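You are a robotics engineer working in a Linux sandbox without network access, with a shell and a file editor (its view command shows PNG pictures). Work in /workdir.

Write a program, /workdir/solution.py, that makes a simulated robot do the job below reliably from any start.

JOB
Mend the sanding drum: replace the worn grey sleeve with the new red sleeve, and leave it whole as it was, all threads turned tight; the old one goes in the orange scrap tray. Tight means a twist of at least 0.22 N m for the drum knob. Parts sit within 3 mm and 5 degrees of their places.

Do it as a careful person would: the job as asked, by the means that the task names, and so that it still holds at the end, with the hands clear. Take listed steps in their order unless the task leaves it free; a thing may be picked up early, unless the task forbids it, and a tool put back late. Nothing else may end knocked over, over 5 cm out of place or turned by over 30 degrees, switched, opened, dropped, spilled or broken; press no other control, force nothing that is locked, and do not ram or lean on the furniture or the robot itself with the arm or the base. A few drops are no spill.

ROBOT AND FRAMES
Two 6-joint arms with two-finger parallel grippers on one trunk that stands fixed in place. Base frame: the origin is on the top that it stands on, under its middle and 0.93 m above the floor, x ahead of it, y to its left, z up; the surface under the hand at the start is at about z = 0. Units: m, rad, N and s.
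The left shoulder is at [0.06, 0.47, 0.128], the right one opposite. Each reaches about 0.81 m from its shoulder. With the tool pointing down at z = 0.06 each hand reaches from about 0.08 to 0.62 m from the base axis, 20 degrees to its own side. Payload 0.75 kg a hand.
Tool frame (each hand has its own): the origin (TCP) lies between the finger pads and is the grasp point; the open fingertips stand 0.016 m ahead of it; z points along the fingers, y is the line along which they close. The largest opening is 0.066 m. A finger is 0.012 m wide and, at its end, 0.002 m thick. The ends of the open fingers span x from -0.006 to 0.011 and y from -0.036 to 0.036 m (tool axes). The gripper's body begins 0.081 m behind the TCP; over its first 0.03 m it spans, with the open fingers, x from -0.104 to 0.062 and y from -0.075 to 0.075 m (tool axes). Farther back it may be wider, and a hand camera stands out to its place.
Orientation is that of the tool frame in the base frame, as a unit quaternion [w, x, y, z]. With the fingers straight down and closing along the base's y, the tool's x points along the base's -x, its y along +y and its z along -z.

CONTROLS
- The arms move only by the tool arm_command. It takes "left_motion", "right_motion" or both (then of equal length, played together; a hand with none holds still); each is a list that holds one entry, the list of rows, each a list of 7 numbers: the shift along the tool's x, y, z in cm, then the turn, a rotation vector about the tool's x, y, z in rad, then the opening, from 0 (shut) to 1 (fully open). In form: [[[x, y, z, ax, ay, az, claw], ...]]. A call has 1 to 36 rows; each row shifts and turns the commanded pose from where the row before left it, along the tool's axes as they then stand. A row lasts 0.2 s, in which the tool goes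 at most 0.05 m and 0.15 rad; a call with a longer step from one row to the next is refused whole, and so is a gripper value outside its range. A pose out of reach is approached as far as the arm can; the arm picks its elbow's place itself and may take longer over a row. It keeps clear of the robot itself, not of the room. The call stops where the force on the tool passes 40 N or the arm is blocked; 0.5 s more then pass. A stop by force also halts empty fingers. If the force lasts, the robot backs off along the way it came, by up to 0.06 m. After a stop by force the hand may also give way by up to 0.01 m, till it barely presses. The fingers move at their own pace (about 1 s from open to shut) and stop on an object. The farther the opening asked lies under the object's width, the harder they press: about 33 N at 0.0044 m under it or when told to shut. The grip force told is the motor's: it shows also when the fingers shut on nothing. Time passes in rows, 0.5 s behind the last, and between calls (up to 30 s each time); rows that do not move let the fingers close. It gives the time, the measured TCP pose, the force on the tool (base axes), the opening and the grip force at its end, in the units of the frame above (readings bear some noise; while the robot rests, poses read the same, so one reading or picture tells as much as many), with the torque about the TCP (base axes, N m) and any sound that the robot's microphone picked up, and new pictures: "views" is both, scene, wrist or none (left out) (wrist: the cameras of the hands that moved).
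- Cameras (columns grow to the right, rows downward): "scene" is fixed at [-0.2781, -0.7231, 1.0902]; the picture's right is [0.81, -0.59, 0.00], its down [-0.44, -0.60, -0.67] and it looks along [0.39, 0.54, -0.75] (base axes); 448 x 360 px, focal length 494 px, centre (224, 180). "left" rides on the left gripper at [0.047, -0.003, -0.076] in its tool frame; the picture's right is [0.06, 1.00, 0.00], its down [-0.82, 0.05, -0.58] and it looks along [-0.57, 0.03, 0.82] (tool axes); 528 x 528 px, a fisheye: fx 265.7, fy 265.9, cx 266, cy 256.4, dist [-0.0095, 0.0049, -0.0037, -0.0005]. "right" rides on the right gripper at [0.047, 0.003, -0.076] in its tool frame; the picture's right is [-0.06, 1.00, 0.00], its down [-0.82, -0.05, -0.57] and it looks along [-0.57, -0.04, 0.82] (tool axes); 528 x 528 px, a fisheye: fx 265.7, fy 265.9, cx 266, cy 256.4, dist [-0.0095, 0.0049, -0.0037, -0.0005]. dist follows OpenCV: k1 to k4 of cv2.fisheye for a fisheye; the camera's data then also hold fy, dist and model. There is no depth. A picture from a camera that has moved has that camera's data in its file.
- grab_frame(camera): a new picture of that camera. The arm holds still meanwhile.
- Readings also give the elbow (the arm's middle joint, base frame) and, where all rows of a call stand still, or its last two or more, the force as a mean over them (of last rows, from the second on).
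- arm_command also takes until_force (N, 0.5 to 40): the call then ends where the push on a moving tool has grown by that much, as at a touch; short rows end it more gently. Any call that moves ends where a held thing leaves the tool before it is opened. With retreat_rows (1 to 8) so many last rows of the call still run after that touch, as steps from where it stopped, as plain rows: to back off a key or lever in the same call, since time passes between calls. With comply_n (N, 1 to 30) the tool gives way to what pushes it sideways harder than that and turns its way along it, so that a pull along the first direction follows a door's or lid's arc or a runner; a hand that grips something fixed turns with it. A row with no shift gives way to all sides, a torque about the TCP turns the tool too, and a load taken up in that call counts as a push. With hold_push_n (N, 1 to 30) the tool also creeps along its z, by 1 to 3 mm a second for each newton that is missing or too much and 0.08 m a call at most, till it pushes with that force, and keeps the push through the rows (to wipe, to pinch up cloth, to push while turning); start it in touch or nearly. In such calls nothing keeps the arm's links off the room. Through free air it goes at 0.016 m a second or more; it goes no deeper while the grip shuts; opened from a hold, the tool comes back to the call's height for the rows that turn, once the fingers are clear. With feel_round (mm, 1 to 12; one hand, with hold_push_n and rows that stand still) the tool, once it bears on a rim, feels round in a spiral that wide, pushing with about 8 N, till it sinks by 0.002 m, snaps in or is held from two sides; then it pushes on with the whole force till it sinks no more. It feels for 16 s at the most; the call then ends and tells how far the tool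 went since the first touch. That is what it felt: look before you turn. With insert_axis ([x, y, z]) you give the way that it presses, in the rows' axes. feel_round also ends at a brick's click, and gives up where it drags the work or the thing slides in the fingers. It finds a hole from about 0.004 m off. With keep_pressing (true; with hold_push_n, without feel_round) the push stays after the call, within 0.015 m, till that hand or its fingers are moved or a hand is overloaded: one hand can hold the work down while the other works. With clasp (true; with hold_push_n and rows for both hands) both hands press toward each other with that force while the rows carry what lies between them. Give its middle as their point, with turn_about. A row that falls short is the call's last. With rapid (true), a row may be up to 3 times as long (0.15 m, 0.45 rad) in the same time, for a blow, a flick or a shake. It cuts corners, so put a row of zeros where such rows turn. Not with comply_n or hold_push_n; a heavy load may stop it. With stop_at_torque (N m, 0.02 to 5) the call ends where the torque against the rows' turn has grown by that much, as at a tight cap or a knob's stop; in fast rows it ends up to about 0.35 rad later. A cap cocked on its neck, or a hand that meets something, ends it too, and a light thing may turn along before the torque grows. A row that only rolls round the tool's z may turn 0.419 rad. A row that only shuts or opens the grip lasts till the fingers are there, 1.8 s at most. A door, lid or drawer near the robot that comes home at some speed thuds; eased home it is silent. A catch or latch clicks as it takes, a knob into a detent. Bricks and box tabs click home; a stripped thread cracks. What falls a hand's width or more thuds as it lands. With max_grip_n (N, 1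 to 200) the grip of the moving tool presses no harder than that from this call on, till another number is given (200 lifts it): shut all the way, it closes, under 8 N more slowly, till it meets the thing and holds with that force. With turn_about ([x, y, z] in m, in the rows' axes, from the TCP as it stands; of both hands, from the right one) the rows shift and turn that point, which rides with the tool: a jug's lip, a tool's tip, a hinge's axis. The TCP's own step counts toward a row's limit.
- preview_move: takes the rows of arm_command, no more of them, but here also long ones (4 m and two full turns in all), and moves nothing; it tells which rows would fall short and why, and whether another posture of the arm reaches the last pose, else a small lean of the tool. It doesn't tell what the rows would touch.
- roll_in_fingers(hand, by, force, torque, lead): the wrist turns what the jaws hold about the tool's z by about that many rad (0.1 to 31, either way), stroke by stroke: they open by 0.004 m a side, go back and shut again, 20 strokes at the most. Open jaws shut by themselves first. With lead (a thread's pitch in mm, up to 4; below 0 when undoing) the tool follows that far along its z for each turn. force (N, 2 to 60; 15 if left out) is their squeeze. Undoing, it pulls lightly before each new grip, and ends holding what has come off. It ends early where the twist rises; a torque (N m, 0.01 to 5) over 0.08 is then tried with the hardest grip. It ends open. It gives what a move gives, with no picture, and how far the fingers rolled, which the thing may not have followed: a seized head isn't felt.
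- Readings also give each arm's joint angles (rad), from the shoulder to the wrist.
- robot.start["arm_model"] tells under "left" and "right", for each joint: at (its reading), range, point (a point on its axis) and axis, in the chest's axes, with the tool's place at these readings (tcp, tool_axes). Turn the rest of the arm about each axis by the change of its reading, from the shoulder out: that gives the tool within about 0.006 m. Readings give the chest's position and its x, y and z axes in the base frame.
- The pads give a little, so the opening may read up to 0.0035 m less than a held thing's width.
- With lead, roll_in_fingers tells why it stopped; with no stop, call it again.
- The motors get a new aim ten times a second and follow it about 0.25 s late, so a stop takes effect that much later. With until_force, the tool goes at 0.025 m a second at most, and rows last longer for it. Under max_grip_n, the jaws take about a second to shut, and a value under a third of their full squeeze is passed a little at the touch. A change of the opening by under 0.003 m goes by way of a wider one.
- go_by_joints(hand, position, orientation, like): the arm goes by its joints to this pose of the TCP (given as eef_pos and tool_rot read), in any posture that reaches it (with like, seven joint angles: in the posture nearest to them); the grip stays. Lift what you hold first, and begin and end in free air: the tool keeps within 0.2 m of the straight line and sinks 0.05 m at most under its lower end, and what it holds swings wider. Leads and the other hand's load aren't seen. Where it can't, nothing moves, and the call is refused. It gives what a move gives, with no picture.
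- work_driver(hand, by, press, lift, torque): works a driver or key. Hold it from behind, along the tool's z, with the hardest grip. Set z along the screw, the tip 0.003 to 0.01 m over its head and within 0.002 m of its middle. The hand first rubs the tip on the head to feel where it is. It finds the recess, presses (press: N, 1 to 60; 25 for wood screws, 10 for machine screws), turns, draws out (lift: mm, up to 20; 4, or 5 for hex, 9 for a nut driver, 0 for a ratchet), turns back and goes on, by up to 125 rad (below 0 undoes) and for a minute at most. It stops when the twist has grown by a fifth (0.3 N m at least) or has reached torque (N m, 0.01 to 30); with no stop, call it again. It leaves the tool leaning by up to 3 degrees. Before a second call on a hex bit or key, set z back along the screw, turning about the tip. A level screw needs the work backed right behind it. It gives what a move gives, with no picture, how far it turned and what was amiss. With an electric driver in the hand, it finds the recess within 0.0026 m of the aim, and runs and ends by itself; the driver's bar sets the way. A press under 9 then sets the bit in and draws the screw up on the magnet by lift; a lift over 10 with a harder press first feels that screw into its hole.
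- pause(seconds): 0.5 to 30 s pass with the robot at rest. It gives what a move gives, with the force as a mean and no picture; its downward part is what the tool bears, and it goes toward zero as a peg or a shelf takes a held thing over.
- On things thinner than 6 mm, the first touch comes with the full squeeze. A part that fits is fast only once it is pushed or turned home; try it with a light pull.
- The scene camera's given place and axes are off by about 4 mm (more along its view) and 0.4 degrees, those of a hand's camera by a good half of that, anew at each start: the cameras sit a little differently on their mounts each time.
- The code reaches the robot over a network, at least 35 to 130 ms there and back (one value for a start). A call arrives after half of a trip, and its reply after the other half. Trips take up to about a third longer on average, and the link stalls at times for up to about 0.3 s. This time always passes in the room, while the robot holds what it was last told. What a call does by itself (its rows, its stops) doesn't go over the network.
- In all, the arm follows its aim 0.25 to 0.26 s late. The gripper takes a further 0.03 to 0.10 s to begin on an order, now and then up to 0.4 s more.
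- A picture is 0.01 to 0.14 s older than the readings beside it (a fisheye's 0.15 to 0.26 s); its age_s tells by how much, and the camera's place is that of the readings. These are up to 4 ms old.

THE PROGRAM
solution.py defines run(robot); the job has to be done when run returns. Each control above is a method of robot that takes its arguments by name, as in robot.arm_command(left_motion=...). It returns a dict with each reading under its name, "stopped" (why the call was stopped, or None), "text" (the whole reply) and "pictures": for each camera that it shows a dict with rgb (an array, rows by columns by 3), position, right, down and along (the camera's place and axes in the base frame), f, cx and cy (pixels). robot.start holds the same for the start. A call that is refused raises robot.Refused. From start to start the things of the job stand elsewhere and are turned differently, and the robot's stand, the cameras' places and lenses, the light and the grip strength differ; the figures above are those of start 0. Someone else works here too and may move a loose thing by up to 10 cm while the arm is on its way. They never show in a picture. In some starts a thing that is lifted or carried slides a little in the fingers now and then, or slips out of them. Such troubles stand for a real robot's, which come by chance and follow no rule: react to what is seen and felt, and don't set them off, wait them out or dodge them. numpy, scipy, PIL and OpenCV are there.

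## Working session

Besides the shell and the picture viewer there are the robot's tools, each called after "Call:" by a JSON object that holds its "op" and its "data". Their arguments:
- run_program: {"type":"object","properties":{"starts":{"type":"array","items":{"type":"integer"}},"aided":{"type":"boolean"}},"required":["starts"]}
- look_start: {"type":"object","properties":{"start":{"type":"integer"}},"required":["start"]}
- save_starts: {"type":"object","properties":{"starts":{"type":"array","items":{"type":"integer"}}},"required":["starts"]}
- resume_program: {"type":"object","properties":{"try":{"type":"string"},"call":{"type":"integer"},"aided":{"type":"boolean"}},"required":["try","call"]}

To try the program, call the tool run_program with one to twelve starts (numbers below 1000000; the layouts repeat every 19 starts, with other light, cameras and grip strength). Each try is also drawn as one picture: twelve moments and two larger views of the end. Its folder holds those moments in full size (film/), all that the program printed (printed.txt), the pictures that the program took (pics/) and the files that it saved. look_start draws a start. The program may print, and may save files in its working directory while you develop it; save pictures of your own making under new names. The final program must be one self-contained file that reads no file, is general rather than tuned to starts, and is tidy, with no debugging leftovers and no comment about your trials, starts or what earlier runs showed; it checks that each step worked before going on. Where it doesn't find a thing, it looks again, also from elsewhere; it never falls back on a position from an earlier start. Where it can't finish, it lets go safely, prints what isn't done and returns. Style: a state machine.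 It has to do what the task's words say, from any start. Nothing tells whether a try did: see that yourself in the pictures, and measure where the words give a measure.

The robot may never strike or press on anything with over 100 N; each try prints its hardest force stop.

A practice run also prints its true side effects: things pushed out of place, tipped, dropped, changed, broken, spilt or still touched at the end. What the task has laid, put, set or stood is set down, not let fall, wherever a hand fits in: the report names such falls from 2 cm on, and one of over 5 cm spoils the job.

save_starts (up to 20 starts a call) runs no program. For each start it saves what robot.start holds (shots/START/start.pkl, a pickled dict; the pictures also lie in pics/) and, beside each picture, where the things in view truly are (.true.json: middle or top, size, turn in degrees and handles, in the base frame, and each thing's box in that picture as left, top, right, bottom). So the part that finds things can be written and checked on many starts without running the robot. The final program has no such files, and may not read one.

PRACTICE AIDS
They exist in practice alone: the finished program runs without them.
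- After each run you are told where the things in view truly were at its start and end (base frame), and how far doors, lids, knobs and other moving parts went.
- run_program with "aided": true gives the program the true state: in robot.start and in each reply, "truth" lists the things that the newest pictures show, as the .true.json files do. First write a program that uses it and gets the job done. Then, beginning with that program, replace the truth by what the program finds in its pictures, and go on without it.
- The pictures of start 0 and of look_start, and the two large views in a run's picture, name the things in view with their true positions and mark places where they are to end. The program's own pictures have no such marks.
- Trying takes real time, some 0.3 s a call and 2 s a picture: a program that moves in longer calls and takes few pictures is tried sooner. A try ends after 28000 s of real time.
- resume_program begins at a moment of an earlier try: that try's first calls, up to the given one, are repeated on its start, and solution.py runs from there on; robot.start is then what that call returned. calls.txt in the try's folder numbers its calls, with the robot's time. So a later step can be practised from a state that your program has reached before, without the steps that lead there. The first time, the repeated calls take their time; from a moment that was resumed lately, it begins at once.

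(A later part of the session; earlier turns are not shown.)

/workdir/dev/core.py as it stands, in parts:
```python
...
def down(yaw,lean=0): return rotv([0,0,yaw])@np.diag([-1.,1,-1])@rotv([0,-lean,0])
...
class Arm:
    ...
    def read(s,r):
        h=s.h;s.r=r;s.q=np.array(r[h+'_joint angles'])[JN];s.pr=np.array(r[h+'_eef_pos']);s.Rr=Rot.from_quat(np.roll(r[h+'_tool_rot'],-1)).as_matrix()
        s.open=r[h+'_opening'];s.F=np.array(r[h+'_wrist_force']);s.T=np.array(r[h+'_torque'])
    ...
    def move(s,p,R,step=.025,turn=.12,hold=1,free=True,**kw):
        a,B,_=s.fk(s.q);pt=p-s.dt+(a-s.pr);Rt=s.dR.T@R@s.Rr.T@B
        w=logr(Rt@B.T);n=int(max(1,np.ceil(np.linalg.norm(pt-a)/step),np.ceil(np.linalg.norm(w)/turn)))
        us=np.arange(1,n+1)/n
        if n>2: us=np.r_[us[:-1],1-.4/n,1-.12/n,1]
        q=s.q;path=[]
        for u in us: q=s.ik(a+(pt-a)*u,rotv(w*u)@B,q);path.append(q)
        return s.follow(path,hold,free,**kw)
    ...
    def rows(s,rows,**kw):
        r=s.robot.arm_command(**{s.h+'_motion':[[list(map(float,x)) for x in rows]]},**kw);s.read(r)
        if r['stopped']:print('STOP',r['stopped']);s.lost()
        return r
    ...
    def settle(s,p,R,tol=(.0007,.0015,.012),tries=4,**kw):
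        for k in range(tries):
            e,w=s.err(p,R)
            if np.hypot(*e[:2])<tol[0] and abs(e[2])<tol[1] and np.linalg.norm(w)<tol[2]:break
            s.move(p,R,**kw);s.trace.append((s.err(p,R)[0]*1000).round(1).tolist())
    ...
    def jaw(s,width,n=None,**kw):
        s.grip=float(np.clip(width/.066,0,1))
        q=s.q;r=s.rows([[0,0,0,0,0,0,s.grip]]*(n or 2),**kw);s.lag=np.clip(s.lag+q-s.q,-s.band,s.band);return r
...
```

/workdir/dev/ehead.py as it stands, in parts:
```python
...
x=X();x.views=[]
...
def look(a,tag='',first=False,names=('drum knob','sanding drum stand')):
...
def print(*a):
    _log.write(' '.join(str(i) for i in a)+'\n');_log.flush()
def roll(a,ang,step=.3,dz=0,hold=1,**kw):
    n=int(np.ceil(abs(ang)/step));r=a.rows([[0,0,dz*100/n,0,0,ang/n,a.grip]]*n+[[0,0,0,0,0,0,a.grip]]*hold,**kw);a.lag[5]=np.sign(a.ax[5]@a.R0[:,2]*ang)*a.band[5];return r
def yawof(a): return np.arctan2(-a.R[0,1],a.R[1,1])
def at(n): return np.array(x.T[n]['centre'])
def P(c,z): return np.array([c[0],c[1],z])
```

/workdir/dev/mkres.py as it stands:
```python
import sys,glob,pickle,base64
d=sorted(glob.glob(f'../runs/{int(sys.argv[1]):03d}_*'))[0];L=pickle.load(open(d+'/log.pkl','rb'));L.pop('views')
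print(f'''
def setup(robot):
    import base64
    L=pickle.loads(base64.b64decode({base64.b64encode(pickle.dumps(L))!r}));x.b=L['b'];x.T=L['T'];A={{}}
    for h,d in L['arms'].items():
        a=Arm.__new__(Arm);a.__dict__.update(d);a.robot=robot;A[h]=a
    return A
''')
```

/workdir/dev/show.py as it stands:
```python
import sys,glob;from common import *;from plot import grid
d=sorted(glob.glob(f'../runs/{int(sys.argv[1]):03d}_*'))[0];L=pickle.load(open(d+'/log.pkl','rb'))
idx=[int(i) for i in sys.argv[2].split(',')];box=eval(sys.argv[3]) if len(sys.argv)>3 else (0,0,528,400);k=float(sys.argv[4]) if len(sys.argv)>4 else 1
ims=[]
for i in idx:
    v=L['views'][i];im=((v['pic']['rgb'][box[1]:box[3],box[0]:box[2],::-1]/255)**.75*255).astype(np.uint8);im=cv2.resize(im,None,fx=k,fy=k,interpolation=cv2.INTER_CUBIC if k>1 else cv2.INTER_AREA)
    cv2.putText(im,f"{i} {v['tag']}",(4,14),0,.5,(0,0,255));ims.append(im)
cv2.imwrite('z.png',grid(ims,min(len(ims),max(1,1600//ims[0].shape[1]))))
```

```bash
cd /workdir/dev; cut -c1-260 ../runs/010_start7/log.txt
```

```text
[0] start l 226 0.15 p [0.2752 0.0163 0.2158] tilt [ 0.  -0.1] dt [3.4 2.9 2. ] [ 2.1 -2.2 -0.6] o 0.0401 F [-5.4 10.3 -5.5] [('drumsta', [0.274, 0.015, 0.079], -79.0, 0), ('flanwas', [0.28, 0.016, 0.147], -82.0, 56), ('drumkno', [0.389, 0.131, 0.023], 59.0, 0
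[1] hover l 63 0.15 p [0.3892 0.1304 0.1097] tilt [-0.5  0.4] dt [2.4 2.1 1. ] [ 2.6 -1.7 -2. ] o 0.0595 F [ 1.3 -1.3  3.6] [('drumsta', [0.274, 0.015, 0.079], -79.0, 0), ('drumkno', [0.389, 0.131, 0.023], 59.0, 0)]
[2] grip l 25 0.17 p [0.3868 0.1319 0.0378] tilt [-0.3  0.4] dt [1.8 2.2 0.4] [ 2.8 -1.6 -2.2] o 0.0345 F [ 3.8 -2.1  1.1] [('drumsta', [0.274, 0.015, 0.079], -79.0, 0), ('drumkno', [0.389, 0.131, 0.023], 59.0, 0)]
[1.117 0.524 0.895 0.04  1.689 1.164]
[1.122 0.527 0.888 0.033 1.698 2.798]
[3] pre l 166 0.19 p [0.2776 0.012  0.2056] tilt [1.  0.2] dt [ 4.3 -0.7  1.5] [ 2.4 -2.  -0.8] o 0.0345 F [-0.5  2.9  0.4] [('drumsta', [0.274, 0.015, 0.079], -79.0, 0), ('drumkno', [0.278, 0.015, 0.189], 155.0, 3)]
g [-0.0004 -0.003   0.0166]
[4] hover l 150 0.19 p [0.2732 0.0116 0.1865] tilt [ 0.4 -1. ] dt [ 5.  -0.1  1.7] [ 2.3 -2.  -0.9] o 0.0345 F [-1.9 -1.3 30.6] [('drumsta', [0.274, 0.015, 0.079], -79.0, 0), ('drumkno', [0.273, 0.014, 0.171], 153.0, 2)]
[5] hover l 147 0.17 p [0.2729 0.0124 0.177 ] tilt [-0.2  0.1] dt [ 4.7 -0.5  1.1] [ 2.3 -2.1 -1. ] o 0.0318 F [-4.4  8.1 -2.6] [('drumsta', [0.274, 0.015, 0.079], -79.0, 0), ('drumkno', [0.273, 0.012, 0.179], 155.0, 36)]
[6] in 0.003 l 151 0.17 p [0.2743 0.0143 0.1762] tilt [ 0.1 -0.1] dt [ 4.7 -0.4  0.9] [ 2.3 -2.  -1. ] o 0.0318 F [  5.1 -10.4   1.6] [('drumsta', [0.274, 0.015, 0.079], -79.0, 0), ('drumkno', [0.274, 0.014, 0.179], 155.0, 36)]
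[7] in 0.005 l 142 0.19 p [0.2752 0.015  0.1705] tilt [-0.1  0.5] dt [ 5.1 -0.2  1.1] [ 2.3 -1.9 -1. ] o 0.0318 F [-1.3  2.6  1.4] [('drumsta', [0.274, 0.015, 0.079], -79.0, 0), ('drumkno', [0.275, 0.014, 0.173], 155.0, 37)]
[8] in 0.007 l 141 0.18 p [0.2755 0.0139 0.1674] tilt [-0.3  0.6] dt [ 5.3 -0.8  1.3] [ 2.4 -1.8 -1.1] o 0.0318 F [ 1.8 -3.3  2.8] [('drumsta', [0.274, 0.015, 0.079], -79.0, 0), ('drumkno', [0.275, 0.014, 0.169], 156.0, 37)]
[9] in 0.009 l 145 0.16 p [0.2747 0.0143 0.169 ] tilt [0.2 0. ] dt [ 5.2 -0.5  1.1] [ 2.4 -1.9 -1.1] o 0.0318 F [  5.8 -10.1   1.6] [('drumsta', [0.274, 0.015, 0.079], -79.0, 0), ('drumkno', [0.274, 0.014, 0.171], 155.0, 36)]
    [0.2742 0.0143 0.1688] [  5.2 -10.    2.2] [0.13 0.09 0.02] 0.0318 [ 1.122  0.497  1.059  0.045  1.557 -2.454] None
[10] rolled l 114 0.14 p [0.274  0.0142 0.1685] tilt [ 0.3 -0.2] dt [ 5.  -0.6  0.8] [ 2.4 -2.  -1.1] o 0.0318 F [  5.2 -10.    2.2] [('drumsta', [0.274, 0.015, 0.079], -79.0, 0), ('drumkno', [0.275, 0.015, 0.171], -144.0, 36)]
[11] pre l 168 0.16 p [0.2737 0.015  0.1679] tilt [ 0.4 -0.3] dt [ 5.1 -0.4  0.9] [ 2.3 -2.  -1.2] o 0.0547 F [ 1.1 -3.3 -1.2] [('drumsta', [0.274, 0.015, 0.079], -79.0, 0), ('drumkno', [0.104, 0.006, 0.012], 52.0, 0)]
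STOP stopped in row 6 (left hand): the force on the tool passed its limit at 40 N (the readings are from after the stop); the commanded pose is now the measured one
STOP stopped in row 2 (left hand): the force on the tool passed its limit at 41 N (the readings are from after the stop); the commanded pose is now the measured one
stroke 0 0.0 [0.2468 0.0211 0.1519] 6
    [0.2467 0.0191 0.1516] [-0.7  1.3  1. ] [ 0.   -0.03  0.02] 0.0 [ 1.204  0.314  1.419 -0.042  1.206 -2.173] None
[12] rolled l 84 0.11 p [0.2459 0.0185 0.1522] tilt [ 8.1 -8.1] dt [ 4.3 -1.   1.5] [ 2.1 -2.1 -1.4] o 0.0 F [-0.7  1.3  1. ] [('drumsta', [0.273, 0.016, 0.079], -78.0, 0), ('drumkno', [0.104, 0.006, 0.012], 52.0, 0)]
[13] pre l 193 0.15 p [0.2449 0.012  0.1572] tilt [ 8.6 -9.8] dt [ 4.8 -0.5  1.8] [ 2.1 -2.1 -1.6] o 0.0546 F [  5.3 -15.3   9.3] [('drumsta', [0.273, 0.021, 0.083], -77.0, 4), ('drumkno', [0.104, 0.006, 0.012], 52.0, 0)]
stroke 1 0.0002 [0.2506 0.0166 0.1649] 6
    [0.2267 0.0208 0.124 ] [-2.2  4.7  0.3] [-0.19 -0.05  0.06] 0.0002 [ 1.223  0.335  1.48   0.003  1.171 -2.175] None
[14] rolled l 77 0.13 p [0.2264 0.0206 0.1233] tilt [ 4.7 -6.6] dt [ 4.5 -0.7  1.1] [ 1.9 -2.2 -1.8] o 0.0002 F [-2.2  4.7  0.3] [('drumsta', [0.269, 0.013, 0.079], -84.0, 0), ('drumkno', [0.104, 0.006, 0.012], 52.0, 0)]
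[15] pre l 147 0.14 p [0.2094 0.0123 0.1271] tilt [ 3.6 -7.6] dt [ 4.9 -0.9  1.9] [ 2.  -2.2 -1.9] o 0.053 F [-9.6 -5.   7.9] [('drumsta', [0.269, 0.013, 0.079], -84.0, 0), ('drumkno', [0.104, 0.006, 0.012], 52.0, 0)]
stroke 2 0.0 [0.213  0.0201 0.107 ] 6
    [0.2132 0.0217 0.1021] [-1.5  4.8 -0.4] [-0.18  0.05  0.03] 0.0 [ 1.239  0.358  1.517  0.03   1.145 -2.169] None
[16] rolled l 70 0.15 p [0.2134 0.0218 0.1021] tilt [ 2.7 -5.3] dt [ 5.1 -0.8  1.9] [ 1.9 -2.2 -2.1] o 0.0 F [-1.5  4.8 -0.4] [('drumsta', [0.269, 0.013, 0.079], -84.0, 0), ('drumkno', [0.104, 0.006, 0.012], 52.0, 0)]
[17] pre l 108 0.19 p [0.1986 0.0154 0.1021] tilt [ 1.7 -6. ] dt [ 4.9 -1.2  1.6] [ 1.7 -2.1 -2.2] o 0.0525 F [-9.3  0.9  3.6] [('drumsta', [0.269, 0.013, 0.079], -84.0, 0), ('drumkno', [0.104, 0.006, 0.012], 52.0, 0)]
stroke 3 0.0 [0.2005 0.0215 0.085 ] 6
    [0.2005 0.0221 0.0827] [-0.8  2.4  1.4] [-0.01 -0.01  0.01] 0.0 [ 1.253  0.379  1.552  0.056  1.115 -2.168] None
[18] rolled l 71 0.15 p [0.2009 0.0221 0.0824] tilt [ 0.8 -4.4] dt [ 5.3 -1.2  1.3] [ 1.8 -2.2 -2.1] o 0.0 F [-0.8  2.4  1.4] [('drumsta', [0.269, 0.013, 0.079], -84.0, 0), ('drumkno', [0.104, 0.006, 0.012], 52.0, 0)]
[19] pre l 109 0.17 p [0.1899 0.0188 0.0823] tilt [ 0.1 -4.9] dt [ 4.6 -1.   1.9] [ 1.8 -2.2 -2.4] o 0.0537 F [-6.4 -3.4  3.4] [('drumsta', [0.269, 0.013, 0.079], -84.0, 0), ('drumkno', [0.104, 0.006, 0.012], 52.0, 0)]
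stroke 4 0.0 [0.1858 0.0252 0.0666] 6
STOP stopped in row 4 (left hand): the torque grew by the amount asked; the commanded pose is now the measured one
    [0.1814 0.0255 0.0641] [-0.9  0.8 -0.6] [-0.01 -0.03 -0.04] 0.0 [1.274 0.396 1.59  0.103 1.093 2.429] stopped in row 4 (left hand): the torque grew by the amount asked; the commanded pose is now the measured one
[20] rolled l 22 0.38 p [0.1819 0.0245 0.0626] tilt [-2.6 -3.7] dt [ 5.1 -2.   0.4] [ 1.4 -1.5 -2.8] o 0.0 F [-0.9  0.8 -0.6] [('drumsta', [0.269, 0.013, 0.079], -84.0, 0), ('drumkno', [0.104, 0.006, 0.012], 52.0, 0)]
time: 664.9
left_eef_pos: [0.1768, 0.0265, 0.0622]
left_tool_rot: [-0.054, -0.564, 0.824, -0.018]
left_wrist_force: [-0.9, 0.8, -0.6]
left_torque: [-0.01, -0.03, -0.04]
left_opening: 0.0
left_grasp_force: 17.0
left_joint angles: [1.274, 0.396, 0.0, 1.59, 0.103, 1.093, 2.429]
left_elbow: [0.1078, 0.3051, 0.3809]
right_eef_pos: [0.2785, -0.151, 0.1587]
right_tool_rot: [-0.279, 0.669, -0.616, -0.308]
right_wrist_force: [0.0, 0.9, -0.5]
right_torque: [0.03, 0.0, 0.01]
right_opening: 0.066
right_grasp_force: 0.1
right_joint angles: [0.627, -0.119, 0.0, 2.187, 1.026, 0.862, -1.651]
right_elbow: [0.0799, -0.4568, 0.4332]
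left joints allow a turn about the tool's z of: [5.411, -0.524]
chest position: [-0.0001, -0.0, 0.1279]
chest axes: [[1.0, 0.0, 0.0], [0.0, 1.0, 0.0], [0.0, 0.0, 1.0]]
stops so far: 2, the hardest at 41 N
stopped in row 4 (left hand): the torque grew by the amount asked; the commanded pose is now the measured one
```

View /workdir/runs/010_start7/film.png

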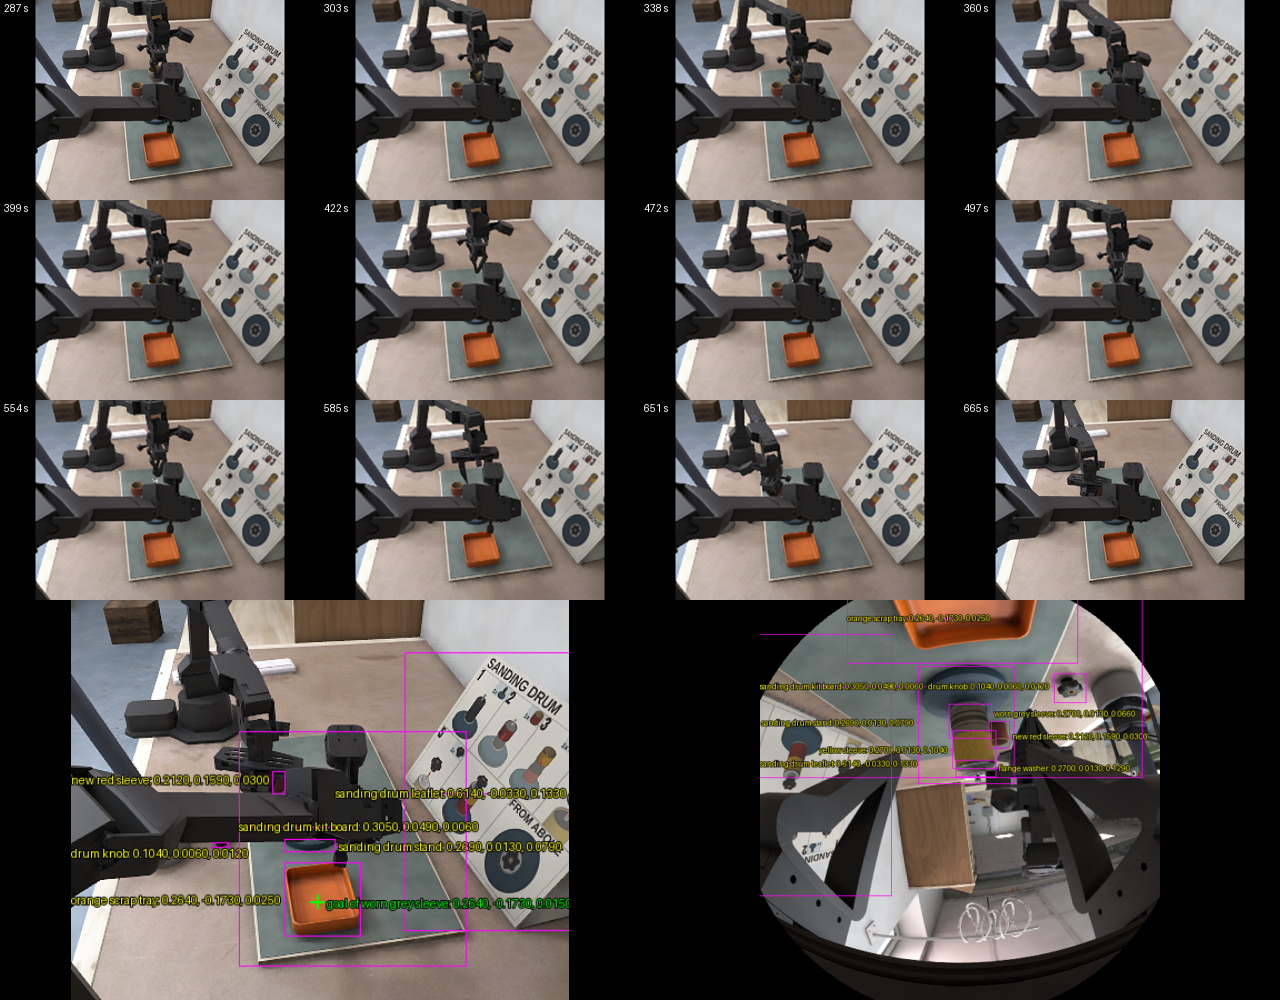

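```bash
cd /workdir/dev; python show.py 9 37,59,60,61,62,63 "(160,60,380,280)" 2.4; cp z.png z1.png; python - <<'E'
import pickle
L=pickle.load(open('/workdir/runs/009_start7/log.pkl','rb'))
for v in L['views'][-4:]: print(v['tag'],v['p'],v['open'],[(t['name'],t['centre'],t['yaw'],t['tilt']) for t in v['truth'] if 'washer' in t['name']])
E
tail -12 ../runs/009_start7/calls.txt
```

```text
in 0.14 [0.27442183 0.01728056 0.16391887] 0.0233 [('flange washer', [0.274, 0.016, 0.147], -67.0, 4)]
in 0.126 [0.27427208 0.01678661 0.1521483 ] 0.0233 [('flange washer', [0.274, 0.015, 0.136], -67.0, 3)]
in 0.123 [0.27432886 0.01695403 0.15002041] 0.0233 [('flange washer', [0.274, 0.015, 0.134], -67.0, 3)]
end [0.27552865 0.01597918 0.21525656] 0.0401 [('flange washer', [0.273, 0.015, 0.129], -67.0, 0)]
413 518.5 s arm_command
414 518.6 s grab_frame
415 518.8 s grab_frame
416 521.3 s arm_command
417 521.4 s grab_frame
418 524.3 s arm_command
419 524.4 s grab_frame
420 526.5 s arm_command
421 526.6 s grab_frame
422 527.8 s arm_command
423 530.9 s arm_command
424 531.0 s grab_frame
```

View /workdir/dev/z1.png

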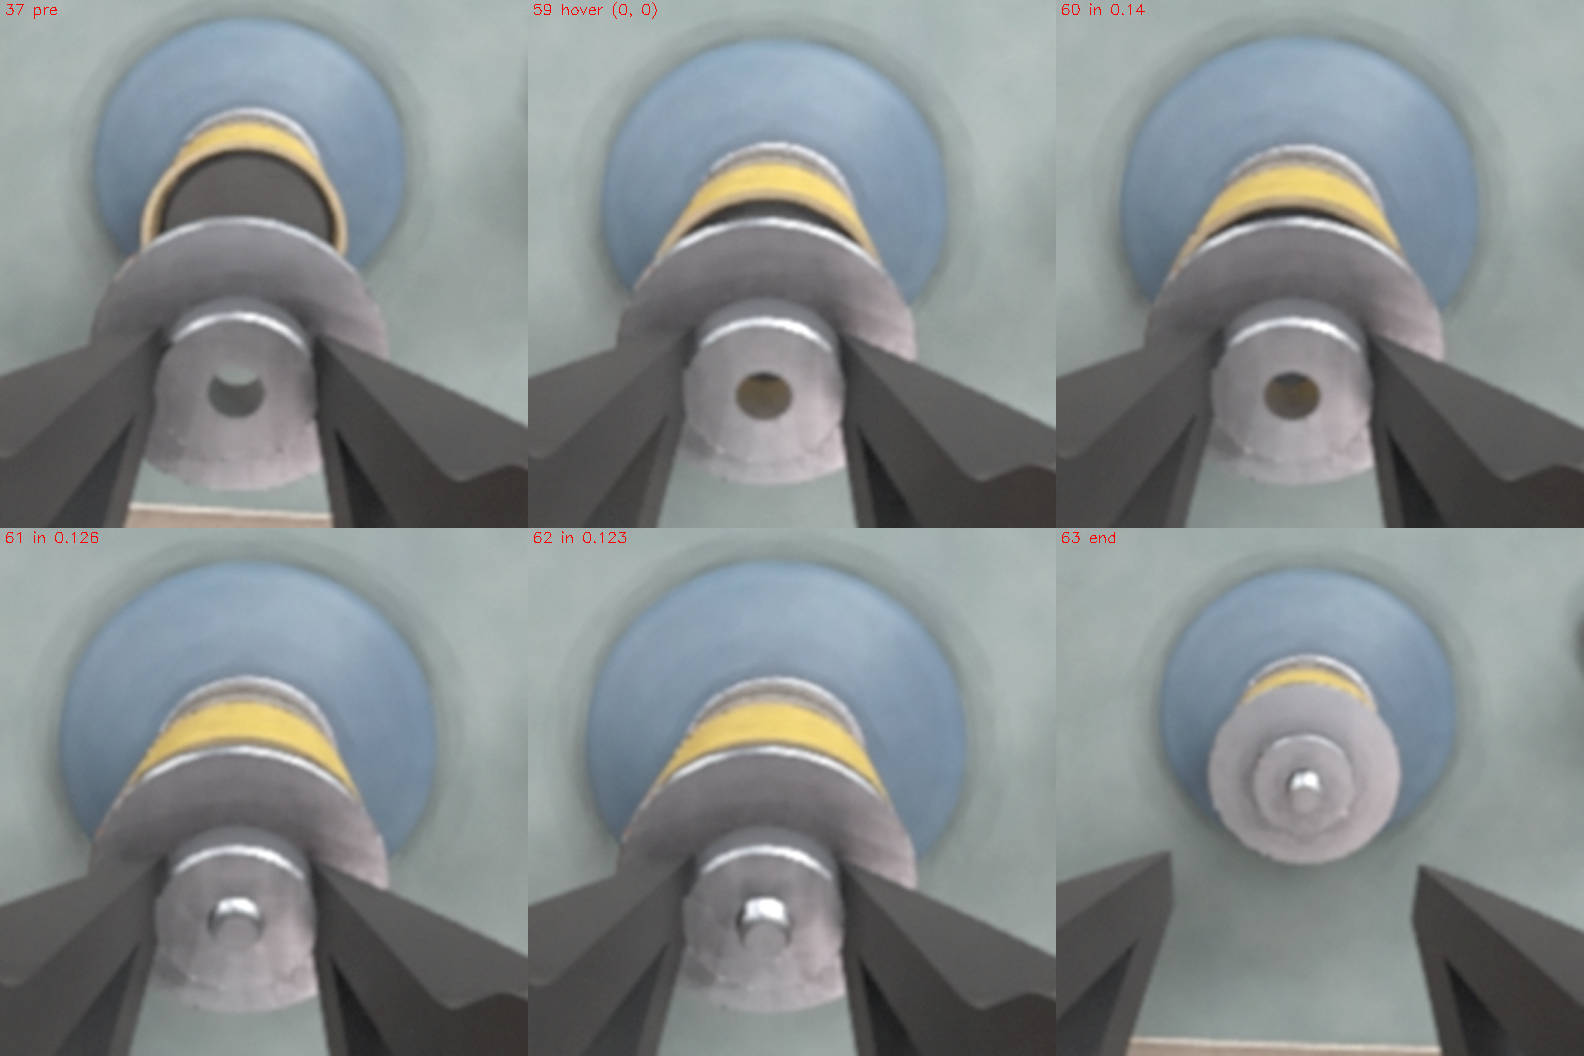

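```bash
cd /workdir/dev; cat > e7.py <<'E'
def main(robot,A):
    a,Rt=A['left'],A['right'];S='sanding drum stand';K='drum knob';c=at(S);c[2]=0
    Rt.move(c+[0,-.2,.25],down(np.pi/2));Rt.move(c+[0,-.16,.17],down(np.pi/2,.9))
    yaw=np.radians(x.T[K]['yaw']);yaw=(yaw+np.pi/6)%(np.pi/3)-np.pi/6
    R=down(yaw);a.move(c+[0,.03,.215],R);a.settle(c+[0,0,.195],R);look(a,'hover')
    a.move(c+[0,0,.165],R,step=.008);a.settle(c+[0,0,.165],R);look(a,'down')
    roll(a,np.pi,.4)
    def regrip(n):
        look(a,'pre');c=at(K);ky=np.radians(x.T[K]['yaw']);yw=yawof(a);yw+=(ky-yw+np.pi/6)%(np.pi/3)-np.pi/6
        a.trace.clear();a.settle(c+[0,0,.017],down(yw),tries=6,tol=(.0006,.002,.012))
        a.jaw(0,3,max_grip_n=n);print('stroke',a.open,a.p,len(a.trace))
    for k in range(8):
        regrip(12);roll(a,-5*np.pi/3,step=.3,dz=-.0012);look(a,'rolled')
        if k==7:break
        a.jaw(.055,3);roll(a,5*np.pi/3,step=.4)
    a.jaw(0,2,max_grip_n=200);R=down(yawof(a));a.move(P(at(S),.2),R,step=.005);look(a,'knob up');look(Rt,'side')
    if at(S)[2]>.08: return
    g=a.p-at(K);c=at(S);print('g',g)
    hov=P(c,.146+.0115+.004)+g;a.move(hov+[0,0,.003],R,step=.008);a.settle(hov,R);look(a,'hover');hov=P(c,.146+.0115+.004)+a.p-at(K);a.settle(hov,R,tries=6);look(a,'hover');look(Rt,'side')
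    for d in(.003,.005,.007,.009):
        a.move(hov-[0,0,d],R,step=.002,free=False);look(a,f'in {d}')
    look(Rt,'side')
    for k in range(10):
        r=roll(a,5*np.pi/3,step=.2,dz=.0010,stop_at_torque=.15);print('   ',a.p,a.F,a.T,a.open,a.q,r['stopped']);look(a,'rolled')
        if r['stopped']:print(r['text']);break
        if at(K)[2]>.16 or x.T[K]['tilt']>3:return
        a.jaw(.055,3);roll(a,-5*np.pi/3,step=.4);regrip(200)
    look(Rt,'side')
    for k in range(8):
        r=roll(a,.08,step=.04,hold=2);print('   ',a.p,a.F,a.T,a.open,a.q,r['stopped']);look(a,'more')
    print(r['text'])
    a.jaw(.055,3);look(a,'open');a.move(P(at(S),.215),down(yawof(a)));look(a,'end')
E
cat core.py ehead.py e7.py > ../solution.py
```

```text
(no output)
```

Call:
{"op": "run_program", "data": {"starts": [7], "aided": true}}

```text
start 7: the program ran to its end; ended at 320 s after 216 calls; force stops 0; side effects: none; picture: runs/011_start7/film.png
truly, at the start (base frame, m): sanding drum stand middle [0.273, 0.013, 0.079], turned -82.0 degrees; new red sleeve middle [0.212, 0.158, 0.03], turned -149.0 degrees; yellow sleeve middle [0.273, 0.013, 0.104], turned -82.0 degrees; flange washer middle [0.273, 0.013, 0.129], turned -82.0 degrees; drum knob middle [0.273, 0.013, 0.146], turned -82.0 degrees; worn grey sleeve middle [0.273, 0.013, 0.066], turned -82.0 degrees; scrap top [0.264, -0.173, 0.015], turned -88.0 degrees; orange scrap tray middle [0.264, -0.173, 0.025], turned -88.0 degrees; sanding drum kit board middle [0.305, 0.049, 0.006], turned -88.0 degrees; sanding drum leaflet middle [0.614, -0.033, 0.133], turned -82.0 degrees
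truly, at the end (base frame, m): sanding drum stand middle [0.272, 0.038, 0.079], turned -77.0 degrees; new red sleeve middle [0.212, 0.159, 0.03], turned -149.0 degrees; yellow sleeve middle [0.272, 0.039, 0.104], turned -80.0 degrees; flange washer middle [0.273, 0.039, 0.129], turned -81.0 degrees; drum knob middle [0.272, 0.038, 0.146], turned 95.0 degrees; worn grey sleeve middle [0.272, 0.039, 0.066], turned -78.0 degrees; scrap top [0.264, -0.173, 0.015], turned -88.0 degrees; orange scrap tray middle [0.264, -0.173, 0.025], turned -88.0 degrees; sanding drum kit board middle [0.305, 0.049, 0.006], turned -88.0 degrees; sanding drum leaflet middle [0.614, -0.033, 0.133], turned -82.0 degrees
```

```bash
cd /workdir/dev; cut -c1-250 ../runs/011_start7/log.txt | sed 's/dt \[[^]]*\] \[[^]]*\]//' | tail -n +22
```

```text
[13] rolled l 162 0.18 p [0.2753 0.0185 0.1688] tilt [-0.2  0.4]  o 0.035 F [ 1.3 -4.2  9. ] [('drumsta', [0.275, 0.021, 0.079], -71.0, 0), ('drumkno', [0.275, 0.021, 0.153], -82.0, 0)]
[14] pre l 111 0.16 p [0.2751 0.0194 0.1674] tilt [-0.1  0.5]  o 0.0548 F [-1.7  3.  -0.8] [('drumsta', [0.275, 0.021, 0.079], -71.0, 0), ('drumkno', [0.275, 0.021, 0.153], -82.0, 0)]
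stroke 0.0349 [0.2736 0.0201 0.1688] 5
[15] rolled l 159 0.17 p [0.2771 0.0243 0.1702] tilt [-0.2  0.4]  o 0.0349 F [ 0.   2.7 -7.4] [('drumsta', [0.277, 0.024, 0.079], -67.0, 0), ('drumkno', [0.277, 0.024, 0.154], -142.0, 0)]
[16] pre l 116 0.15 p [0.2751 0.0236 0.1719] tilt [-0.3  0.1]  o 0.0547 F [-0.4  0.9 -3.6] [('drumsta', [0.277, 0.024, 0.079], -67.0, 0), ('drumkno', [0.277, 0.024, 0.154], -142.0, 0)]
stroke 0.0347 [0.2768 0.0231 0.1725] 4
[17] rolled l 156 0.16 p [0.2771 0.0227 0.1771] tilt [ 0.5 -0.7]  o 0.0347 F [ 5.4 -9.6  2.5] [('drumsta', [0.277, 0.024, 0.079], -67.0, 0), ('drumkno', [0.277, 0.023, 0.158], 158.0, 2)]
[18] knob up l 165 0.17 p [0.2766 0.0244 0.1965] tilt [-0.2  0.3]  o 0.0344 F [-5.7  9.1 -4.3] [('drumsta', [0.277, 0.024, 0.079], -67.0, 0), ('drumkno', [0.276, 0.026, 0.177], 158.0, 1)]
[19] side r 189 0.14 p [ 0.2712 -0.1466  0.1619] tilt [-0.5 44.6]  o 0.066 F [1.4 0.6 4.1] [('drumsta', [0.277, 0.024, 0.079], -67.0, 0), ('drumkno', [0.276, 0.026, 0.177], 158.0, 1)]
g [ 0.0006 -0.0016  0.0195]
[20] hover l 162 0.19 p [0.2773 0.0231 0.1813] tilt [-0.2  0.1]  o 0.0344 F [  5.1 -10.9   2.4] [('drumsta', [0.277, 0.024, 0.079], -67.0, 0), ('drumkno', [0.277, 0.024, 0.162], 158.0, 1)]
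[21] hover l 165 0.21 p [0.2772 0.023  0.1814] tilt [-0.2  0.1]  o 0.0344 F [  5.1 -10.9   2.4] [('drumsta', [0.277, 0.024, 0.079], -67.0, 0), ('drumkno', [0.277, 0.024, 0.162], 158.0, 1)]
[22] side r 187 0.15 p [ 0.2715 -0.147   0.162 ] tilt [-0.5 44.6]  o 0.066 F [1.4 0.6 4.1] [('drumsta', [0.277, 0.024, 0.079], -67.0, 0), ('drumkno', [0.277, 0.024, 0.162], 158.0, 1)]
[23] in 0.003 l 156 0.16 p [0.2787 0.0239 0.1779] tilt [ 0.2 -0.3]  o 0.0344 F [  5.4 -11.3   3.1] [('drumsta', [0.277, 0.024, 0.079], -67.0, 0), ('drumkno', [0.279, 0.025, 0.159], 158.0, 1)]
[24] in 0.005 l 163 0.17 p [0.2775 0.0222 0.1776] tilt [-0.  -0.5]  o 0.0344 F [-0.7  2.1  0.7] [('drumsta', [0.277, 0.024, 0.079], -67.0, 0), ('drumkno', [0.277, 0.023, 0.158], 158.0, 1)]
[25] in 0.007 l 161 0.17 p [0.2772 0.0232 0.1733] tilt [-0.1 -0.2]  o 0.0344 F [-1.4  0.6  6.8] [('drumsta', [0.277, 0.024, 0.079], -67.0, 0), ('drumkno', [0.277, 0.024, 0.154], 158.0, 0)]
[26] in 0.009 l 162 0.17 p [0.2774 0.023  0.1734] tilt [-0.2 -0.2]  o 0.0344 F [ 1.6 -2.4 13.3] [('drumsta', [0.277, 0.024, 0.079], -67.0, 0), ('drumkno', [0.277, 0.024, 0.154], 158.0, 0)]
[27] side r 190 0.2 p [ 0.2719 -0.1472  0.1621] tilt [-0.6 44.6]  o 0.066 F [1.4 0.6 4.1] [('drumsta', [0.277, 0.024, 0.079], -67.0, 0), ('drumkno', [0.277, 0.024, 0.154], 158.0, 0)]
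    [0.2774 0.0228 0.1719] [-2.2  7.   1.7] [-0.53  0.08  0.05] 0.0344 [ 1.11   0.469  1.096  0.045  1.548 -2.388] None
[28] rolled l 116 0.17 p [0.2771 0.0224 0.1717] tilt [ 0.3 -0.2]  o 0.0344 F [-2.2  7.   1.7] [('drumsta', [0.277, 0.024, 0.079], -67.0, 0), ('drumkno', [0.277, 0.024, 0.153], -141.0, 0)]
[29] pre l 173 0.17 p [0.2766 0.0228 0.1694] tilt [ 0.3 -0.1]  o 0.0543 F [-2.   4.6 -0.8] [('drumsta', [0.277, 0.024, 0.079], -67.0, 0), ('drumkno', [0.277, 0.024, 0.153], -141.0, 0)]
stroke 0.0346 [0.2768 0.0243 0.1713] 2
    [0.2733 0.0252 0.1703] [ 2.6 -5.1 -0.2] [0.04 0.06 0.06] 0.0346 [ 1.11   0.468  1.103  0.056  1.559 -2.365] None
[30] rolled l 72 0.2 p [0.2734 0.0251 0.1699] tilt [-0.7  0.3]  o 0.0346 F [ 2.6 -5.1 -0.2] [('drumsta', [0.273, 0.026, 0.079], -72.0, 0), ('drumkno', [0.274, 0.026, 0.152], -81.0, 0)]
[31] pre l 175 0.17 p [0.2751 0.0247 0.1733] tilt [-0.5 -0.1]  o 0.0545 F [ 3.4 -6.   0.9] [('drumsta', [0.273, 0.027, 0.079], -72.0, 0), ('drumkno', [0.273, 0.027, 0.152], -81.0, 0)]
stroke 0.0342 [0.2736 0.0275 0.1684] 6
    [0.2729 0.028  0.1671] [0.4 2.6 7.5] [-0.51 -0.01  0.1 ] 0.0342 [ 1.112  0.456  1.134  0.047  1.536 -2.365] None
[32] rolled l 73 0.2 p [0.2728 0.0277 0.1671] tilt [-0.2  0.4]  o 0.0342 F [0.4 2.6 7.5] [('drumsta', [0.274, 0.028, 0.079], -70.0, 0), ('drumkno', [0.274, 0.028, 0.151], -20.0, 0)]
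[33] pre l 168 0.17 p [0.2725 0.0273 0.1638] tilt [-0.1  0.5]  o 0.0556 F [ 2.4 -3.8  3.5] [('drumsta', [0.274, 0.028, 0.079], -70.0, 0), ('drumkno', [0.274, 0.028, 0.151], -20.0, 0)]
stroke 0.0345 [0.2749 0.0292 0.166 ] 6
    [0.2726 0.0301 0.1653] [-1.1 -1.9  0.9] [ 0.13 -0.03  0.08] 0.0345 [ 1.108  0.449  1.152  0.054  1.531 -2.356] None
[34] rolled l 70 0.3 p [0.2721 0.0305 0.1648] tilt [-0.6  0.5]  o 0.0345 F [-1.1 -1.9  0.9] [('drumsta', [0.273, 0.031, 0.079], -78.0, 0), ('drumkno', [0.274, 0.031, 0.15], 40.0, 0)]
[35] pre l 175 0.16 p [0.2757 0.0293 0.1674] tilt [-0.1 -0.2]  o 0.0557 F [ 3.1 -6.6  1.5] [('drumsta', [0.273, 0.032, 0.079], -78.0, 0), ('drumkno', [0.273, 0.032, 0.15], 40.0, 0)]
stroke 0.0345 [0.2735 0.0329 0.1665] 6
    [0.2694 0.0325 0.1658] [-3.7  2.8 -6.6] [-0.12 -0.04  0.08] 0.0345 [ 1.11   0.433  1.173  0.058  1.52  -2.365] None
[36] rolled l 73 0.13 p [0.2696 0.0324 0.1657] tilt [-0.7  0.2]  o 0.0345 F [-3.7  2.8 -6.6] [('drumsta', [0.271, 0.033, 0.079], -81.0, 0), ('drumkno', [0.271, 0.033, 0.149], 100.0, 0)]
[37] pre l 169 0.16 p [0.2737 0.0323 0.1689] tilt [-0.2 -0.3]  o 0.0551 F [ 0.  -1.8 -1.5] [('drumsta', [0.27, 0.033, 0.079], -81.0, 0), ('drumkno', [0.27, 0.033, 0.149], 101.0, 0)]
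stroke 0.0346 [0.2711 0.0338 0.1658] 3
    [0.2711 0.0352 0.165 ] [ 1.2 -1.8 -3.4] [0.01 0.37 0.09] 0.0346 [ 1.108  0.421  1.197  0.051  1.503 -2.337] None
[38] rolled l 73 0.13 p [0.2708 0.0351 0.1648] tilt [-0.1 -0. ]  o 0.0346 F [ 1.2 -1.8 -3.4] [('drumsta', [0.272, 0.036, 0.079], -78.0, 0), ('drumkno', [0.272, 0.036, 0.148], 162.0, 0)]
[39] pre l 170 0.15 p [0.2709 0.0347 0.1671] tilt [-0.  -0.2]  o 0.0555 F [-1.5  0.9 -3.4] [('drumsta', [0.272, 0.036, 0.079], -78.0, 0), ('drumkno', [0.272, 0.036, 0.148], 162.0, 0)]
stroke 0.0342 [0.2725 0.0361 0.1653] 5
    [0.2707 0.0368 0.1648] [ 0.3 -0.8 -7.9] [-0.5  -0.02  0.05] 0.0342 [ 1.107  0.412  1.211  0.052  1.492 -2.316] None
[40] rolled l 73 0.2 p [0.2706 0.0364 0.1643] tilt [-0.1 -0.2]  o 0.0342 F [ 0.3 -0.8 -7.9] [('drumsta', [0.272, 0.037, 0.079], -77.0, 0), ('drumkno', [0.271, 0.038, 0.147], -137.0, 0)]
[41] pre l 166 0.17 p [0.2715 0.0369 0.1668] tilt [-0.  -0.3]  o 0.0545 F [ 4.4 -9.7  2. ] [('drumsta', [0.272, 0.037, 0.079], -77.0, 0), ('drumkno', [0.272, 0.037, 0.147], -137.0, 0)]
stroke 0.0345 [0.2722 0.037  0.164 ] 5
STOP stopped in row 10 (left hand): the torque grew by the amount asked; the commanded pose is now the measured one
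    [0.274  0.0372 0.1638] [-0.2  3.5 -0.4] [ 0.26  0.11 -0.14] 0.0345 [1.103 0.41  1.218 0.045 1.482 1.288] stopped in row 10 (left hand): the torque grew by the amount asked; the commanded pose is now the measured one
[42] rolled l 142 0.14 p [0.2728 0.0378 0.1637] tilt [ 0.8 -0.5]  o 0.0345 F [-0.2  3.5 -0.4] [('drumsta', [0.272, 0.038, 0.079], -77.0, 0), ('drumkno', [0.272, 0.038, 0.146], 130.0, 0)]
time: 303.4
left_eef_pos: [0.2687, 0.0372, 0.1626]
left_tool_rot: [-0.015, -0.095, 0.995, -0.023]
left_wrist_force: [-0.2, 3.5, -0.4]
left_torque: [0.26, 0.11, -0.14]
left_opening: 0.0345
left_grasp_force: 24.2
left_joint angles: [1.103, 0.41, 0.0, 1.218, 0.045, 1.482, 1.288]
left_elbow: [0.1367, 0.3133, 0.3791]
right_eef_pos: [0.2783, -0.1512, 0.1593]
right_tool_rot: [-0.281, 0.669, -0.616, -0.307]
right_wrist_force: [-0.1, -0.4, -0.9]
right_torque: [-0.01, -0.01, -0.03]
right_opening: 0.066
right_grasp_force: 0.0
right_joint angles: [0.628, -0.122, 0.0, 2.19, 1.03, 0.859, -1.655]
right_elbow: [0.0782, -0.456, 0.4322]
left joints allow a turn about the tool's z of: [4.363, -1.745]
chest position: [-0.0001, -0.0, 0.1279]
chest axes: [[1.0, 0.0, -0.0001], [0.0, 1.0, 0.0], [0.0001, 0.0, 1.0]]
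stopped in row 10 (left hand): the torque grew by the amount asked; the commanded pose is now the measured one
[43] side r 190 0.24 p [ 0.2724 -0.1477  0.1622] tilt [-0.7 44.6]  o 0.066 F [1.4 0.6 4.1] [('drumsta', [0.272, 0.038, 0.079], -77.0, 0), ('drumkno', [0.272, 0.038, 0.146], 130.0, 0)]
    [0.2729 0.0376 0.1637] [ 5.7 -5.8  5.4] [0.57 0.2  0.13] 0.0345 [1.101 0.41  1.218 0.049 1.48  1.232] None
[44] more l 157 0.15 p [0.2729 0.0381 0.1636] tilt [ 0.7 -0.7]  o 0.0345 F [ 5.7 -5.8  5.4] [('drumsta', [0.272, 0.038, 0.079], -77.0, 0), ('drumkno', [0.272, 0.038, 0.146], 126.0, 0)]
    [0.2729 0.0381 0.1636] [ 1.2 -5.1  4.1] [0.59 0.1  0.18] 0.0345 [1.101 0.41  1.218 0.049 1.48  1.157] None
[45] more l 151 0.18 p [0.2727 0.0386 0.1636] tilt [ 0.7 -0.8]  o 0.0345 F [ 1.2 -5.1  4.1] [('drumsta', [0.272, 0.038, 0.079], -77.0, 0), ('drumkno', [0.272, 0.038, 0.146], 122.0, 0)]
    [0.2727 0.0385 0.1636] [-1.3  0.1 -1. ] [-0.01  0.18  0.15] 0.0345 [1.101 0.41  1.218 0.049 1.48  1.08 ] None
[46] more l 148 0.16 p [0.2724 0.0377 0.1636] tilt [ 0.8 -0.7]  o 0.0345 F [-1.3  0.1 -1. ] [('drumsta', [0.272, 0.038, 0.079], -77.0, 0), ('drumkno', [0.272, 0.038, 0.146], 118.0, 0)]
    [0.2724 0.0376 0.1636] [ 0.5 -0.2  0.1] [0.11 0.25 0.24] 0.0345 [1.101 0.41  1.218 0.049 1.48  1.002] None
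[47] more l 150 0.16 p [0.2724 0.0379 0.1636] tilt [ 0.8 -0.8]  o 0.0345 F [ 0.5 -0.2  0.1] [('drumsta', [0.272, 0.038, 0.079], -77.0, 0), ('drumkno', [0.272, 0.038, 0.146], 113.0, 0)]
    [0.2723 0.0379 0.1636] [-2.2  5.4 -2.6] [-0.12 -0.14  0.27] 0.0345 [1.101 0.41  1.218 0.049 1.48  0.922] None
[48] more l 148 0.15 p [0.2723 0.0379 0.1634] tilt [ 0.9 -0.8]  o 0.0345 F [-2.2  5.4 -2.6] [('drumsta', [0.272, 0.038, 0.079], -77.0, 0), ('drumkno', [0.272, 0.038, 0.146], 109.0, 0)]
    [0.2723 0.0378 0.1633] [-1.4  2.8  0.5] [-0.21  0.12  0.22] 0.0345 [1.101 0.412 1.216 0.051 1.48  0.841] None
[49] more l 138 0.19 p [0.2726 0.0381 0.1636] tilt [ 0.7 -0.8]  o 0.0345 F [-1.4  2.8  0.5] [('drumsta', [0.272, 0.038, 0.079], -77.0, 0), ('drumkno', [0.272, 0.038, 0.146], 104.0, 0)]
    [0.2724 0.0381 0.1637] [0.4 0.4 0.5] [-0.19  0.12  0.22] 0.0345 [1.101 0.412 1.216 0.051 1.48  0.768] None
[50] more l 145 0.17 p [0.2731 0.0391 0.1639] tilt [ 0.6 -0.8]  o 0.0345 F [0.4 0.4 0.5] [('drumsta', [0.272, 0.038, 0.079], -77.0, 0), ('drumkno', [0.272, 0.038, 0.146], 100.0, 0)]
    [0.273  0.039  0.1639] [-1.8  2.1  0.4] [-0.21  0.09  0.26] 0.0345 [1.101 0.412 1.216 0.051 1.48  0.682] None
[51] more l 152 0.11 p [0.273  0.0392 0.164 ] tilt [ 0.6 -0.9]  o 0.0345 F [-1.8  2.1  0.4] [('drumsta', [0.272, 0.038, 0.079], -77.0, 0), ('drumkno', [0.272, 0.038, 0.146], 95.0, 0)]
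time: 316.4
left_eef_pos: [0.2684, 0.0366, 0.1626]
left_tool_rot: [-0.009, 0.206, 0.978, -0.028]
left_wrist_force: [-1.8, 2.1, 0.4]
left_mean force: [-0.49, 1.88, -0.02]
left_torque: [-0.21, 0.09, 0.26]
left_opening: 0.0345
left_grasp_force: 23.6
left_joint angles: [1.101, 0.412, 0.0, 1.216, 0.051, 1.48, 0.682]
left_elbow: [0.1381, 0.3131, 0.3797]
right_eef_pos: [0.2783, -0.1513, 0.1593]
right_tool_rot: [-0.281, 0.669, -0.616, -0.307]
right_wrist_force: [0.6, 0.2, -0.2]
right_mean force: [-0.01, 0.04, 0.07]
right_torque: [-0.01, -0.01, 0.01]
right_opening: 0.066
right_grasp_force: 0.2
right_joint angles: [0.628, -0.122, 0.0, 2.19, 1.03, 0.859, -1.655]
right_elbow: [0.0782, -0.456, 0.4322]
left joints allow a turn about the tool's z of: [3.665, -2.269]
chest position: [-0.0001, -0.0, 0.1279]
chest axes: [[1.0, 0.0, 0.0], [0.0, 1.0, 0.0], [0.0, 0.0, 1.0]]
[52] open l 170 0.13 p [0.2723 0.0398 0.164 ] tilt [ 0.5 -0.6]  o 0.0543 F [-2.6  5.6 -2.8] [('drumsta', [0.272, 0.038, 0.079], -77.0, 0), ('drumkno', [0.272, 0.038, 0.146], 95.0, 0)]
[53] end l 214 0.17 p [0.2715 0.0375 0.2129] tilt [ 0.1 -0.1]  o 0.0543 F [-5.3  9.7 -4.8] [('drumsta', [0.272, 0.038, 0.079], -77.0, 0), ('drumkno', [0.272, 0.038, 0.146], 95.0, 0)]
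```

```bash
cd /workdir/dev; tail -28 ../runs/011_start7/calls.txt | tr '\n' ';'; cat > e8.py <<'E'
def main(robot,A):
    a=A['left'];a.read(robot.start);a.grip=0.;S='sanding drum stand';K='drum knob'
    look(a,'start');q0=a.q[5];tot=0
    for k in range(30):
        r=roll(a,.1,step=.05,hold=2);tot+=.1;T=[a.T[2]]
        txt=[l for l in r['text'].split('\n') if 'sound' in l or 'crack' in l or 'hear' in l]
        for i in range(5):a.rows([[0,0,0,0,0,0,0]]);T.append(a.T[2])
        print('   ',k,round(tot,2),'lag',round(a.q[5]-(q0-tot),4),np.array(T),np.mean(T).round(3),a.open,txt)
        if k%2:look(a,'more')
E
python mkres.py 11 > res.py; cat core.py ehead.py res.py e8.py > ../solution.py
```

```text
189 294.7 s arm_command;190 295.7 s arm_command;191 296.7 s arm_command;192 297.8 s arm_command;193 299.4 s arm_command;194 303.4 s arm_command;195 303.5 s grab_frame;196 303.7 s grab_frame;197 305.2 s arm_command;198 305.3 s grab_frame;199 306.8 s arm_command;200 306.9 s grab_frame;201 308.4 s arm_command;202 308.5 s grab_frame;203 310.0 s arm_command;204 310.1 s grab_frame;205 311.6 s arm_command;206 311.7 s grab_frame;207 313.2 s arm_command;208 313.3 s grab_frame;209 314.8 s arm_command;210 314.9 s grab_frame;211 316.4 s arm_command;212 316.5 s grab_frame;213 318.0 s arm_command;214 318.1 s grab_frame;215 320.0 s arm_command;216 320.1 s grab_frame;
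```

Call:
{"op": "resume_program", "data": {"try": "011_start7", "call": 194, "aided": true}}

```text
start 7: the program ran to its end; ended at 478 s after 196 calls; force stops 0; side effects: none; picture: runs/012_start7/film.png
truly, at the start (base frame, m): sanding drum stand middle [0.273, 0.013, 0.079], turned -82.0 degrees; new red sleeve middle [0.212, 0.158, 0.03], turned -149.0 degrees; yellow sleeve middle [0.273, 0.013, 0.104], turned -82.0 degrees; flange washer middle [0.273, 0.013, 0.129], turned -82.0 degrees; drum knob middle [0.273, 0.013, 0.146], turned -82.0 degrees; worn grey sleeve middle [0.273, 0.013, 0.066], turned -82.0 degrees; scrap top [0.264, -0.173, 0.015], turned -88.0 degrees; orange scrap tray middle [0.264, -0.173, 0.025], turned -88.0 degrees; sanding drum kit board middle [0.305, 0.049, 0.006], turned -88.0 degrees; sanding drum leaflet middle [0.614, -0.033, 0.133], turned -82.0 degrees
truly, at the end (base frame, m): sanding drum stand middle [0.277, 0.027, 0.079], turned -61.0 degrees; new red sleeve middle [0.212, 0.158, 0.03], turned -149.0 degrees; yellow sleeve middle [0.277, 0.027, 0.104], turned -60.0 degrees; flange washer middle [0.277, 0.027, 0.129], turned -60.0 degrees; drum knob middle [0.178, -0.057, 0.023], turned -165.0 degrees; worn grey sleeve middle [0.277, 0.027, 0.066], turned -60.0 degrees; scrap top [0.264, -0.173, 0.015], turned -88.0 degrees; orange scrap tray middle [0.264, -0.173, 0.025], turned -88.0 degrees; sanding drum kit board middle [0.305, 0.049, 0.006], turned -88.0 degrees; sanding drum leaflet middle [0.614, -0.033, 0.133], turned -82.0 degrees
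```

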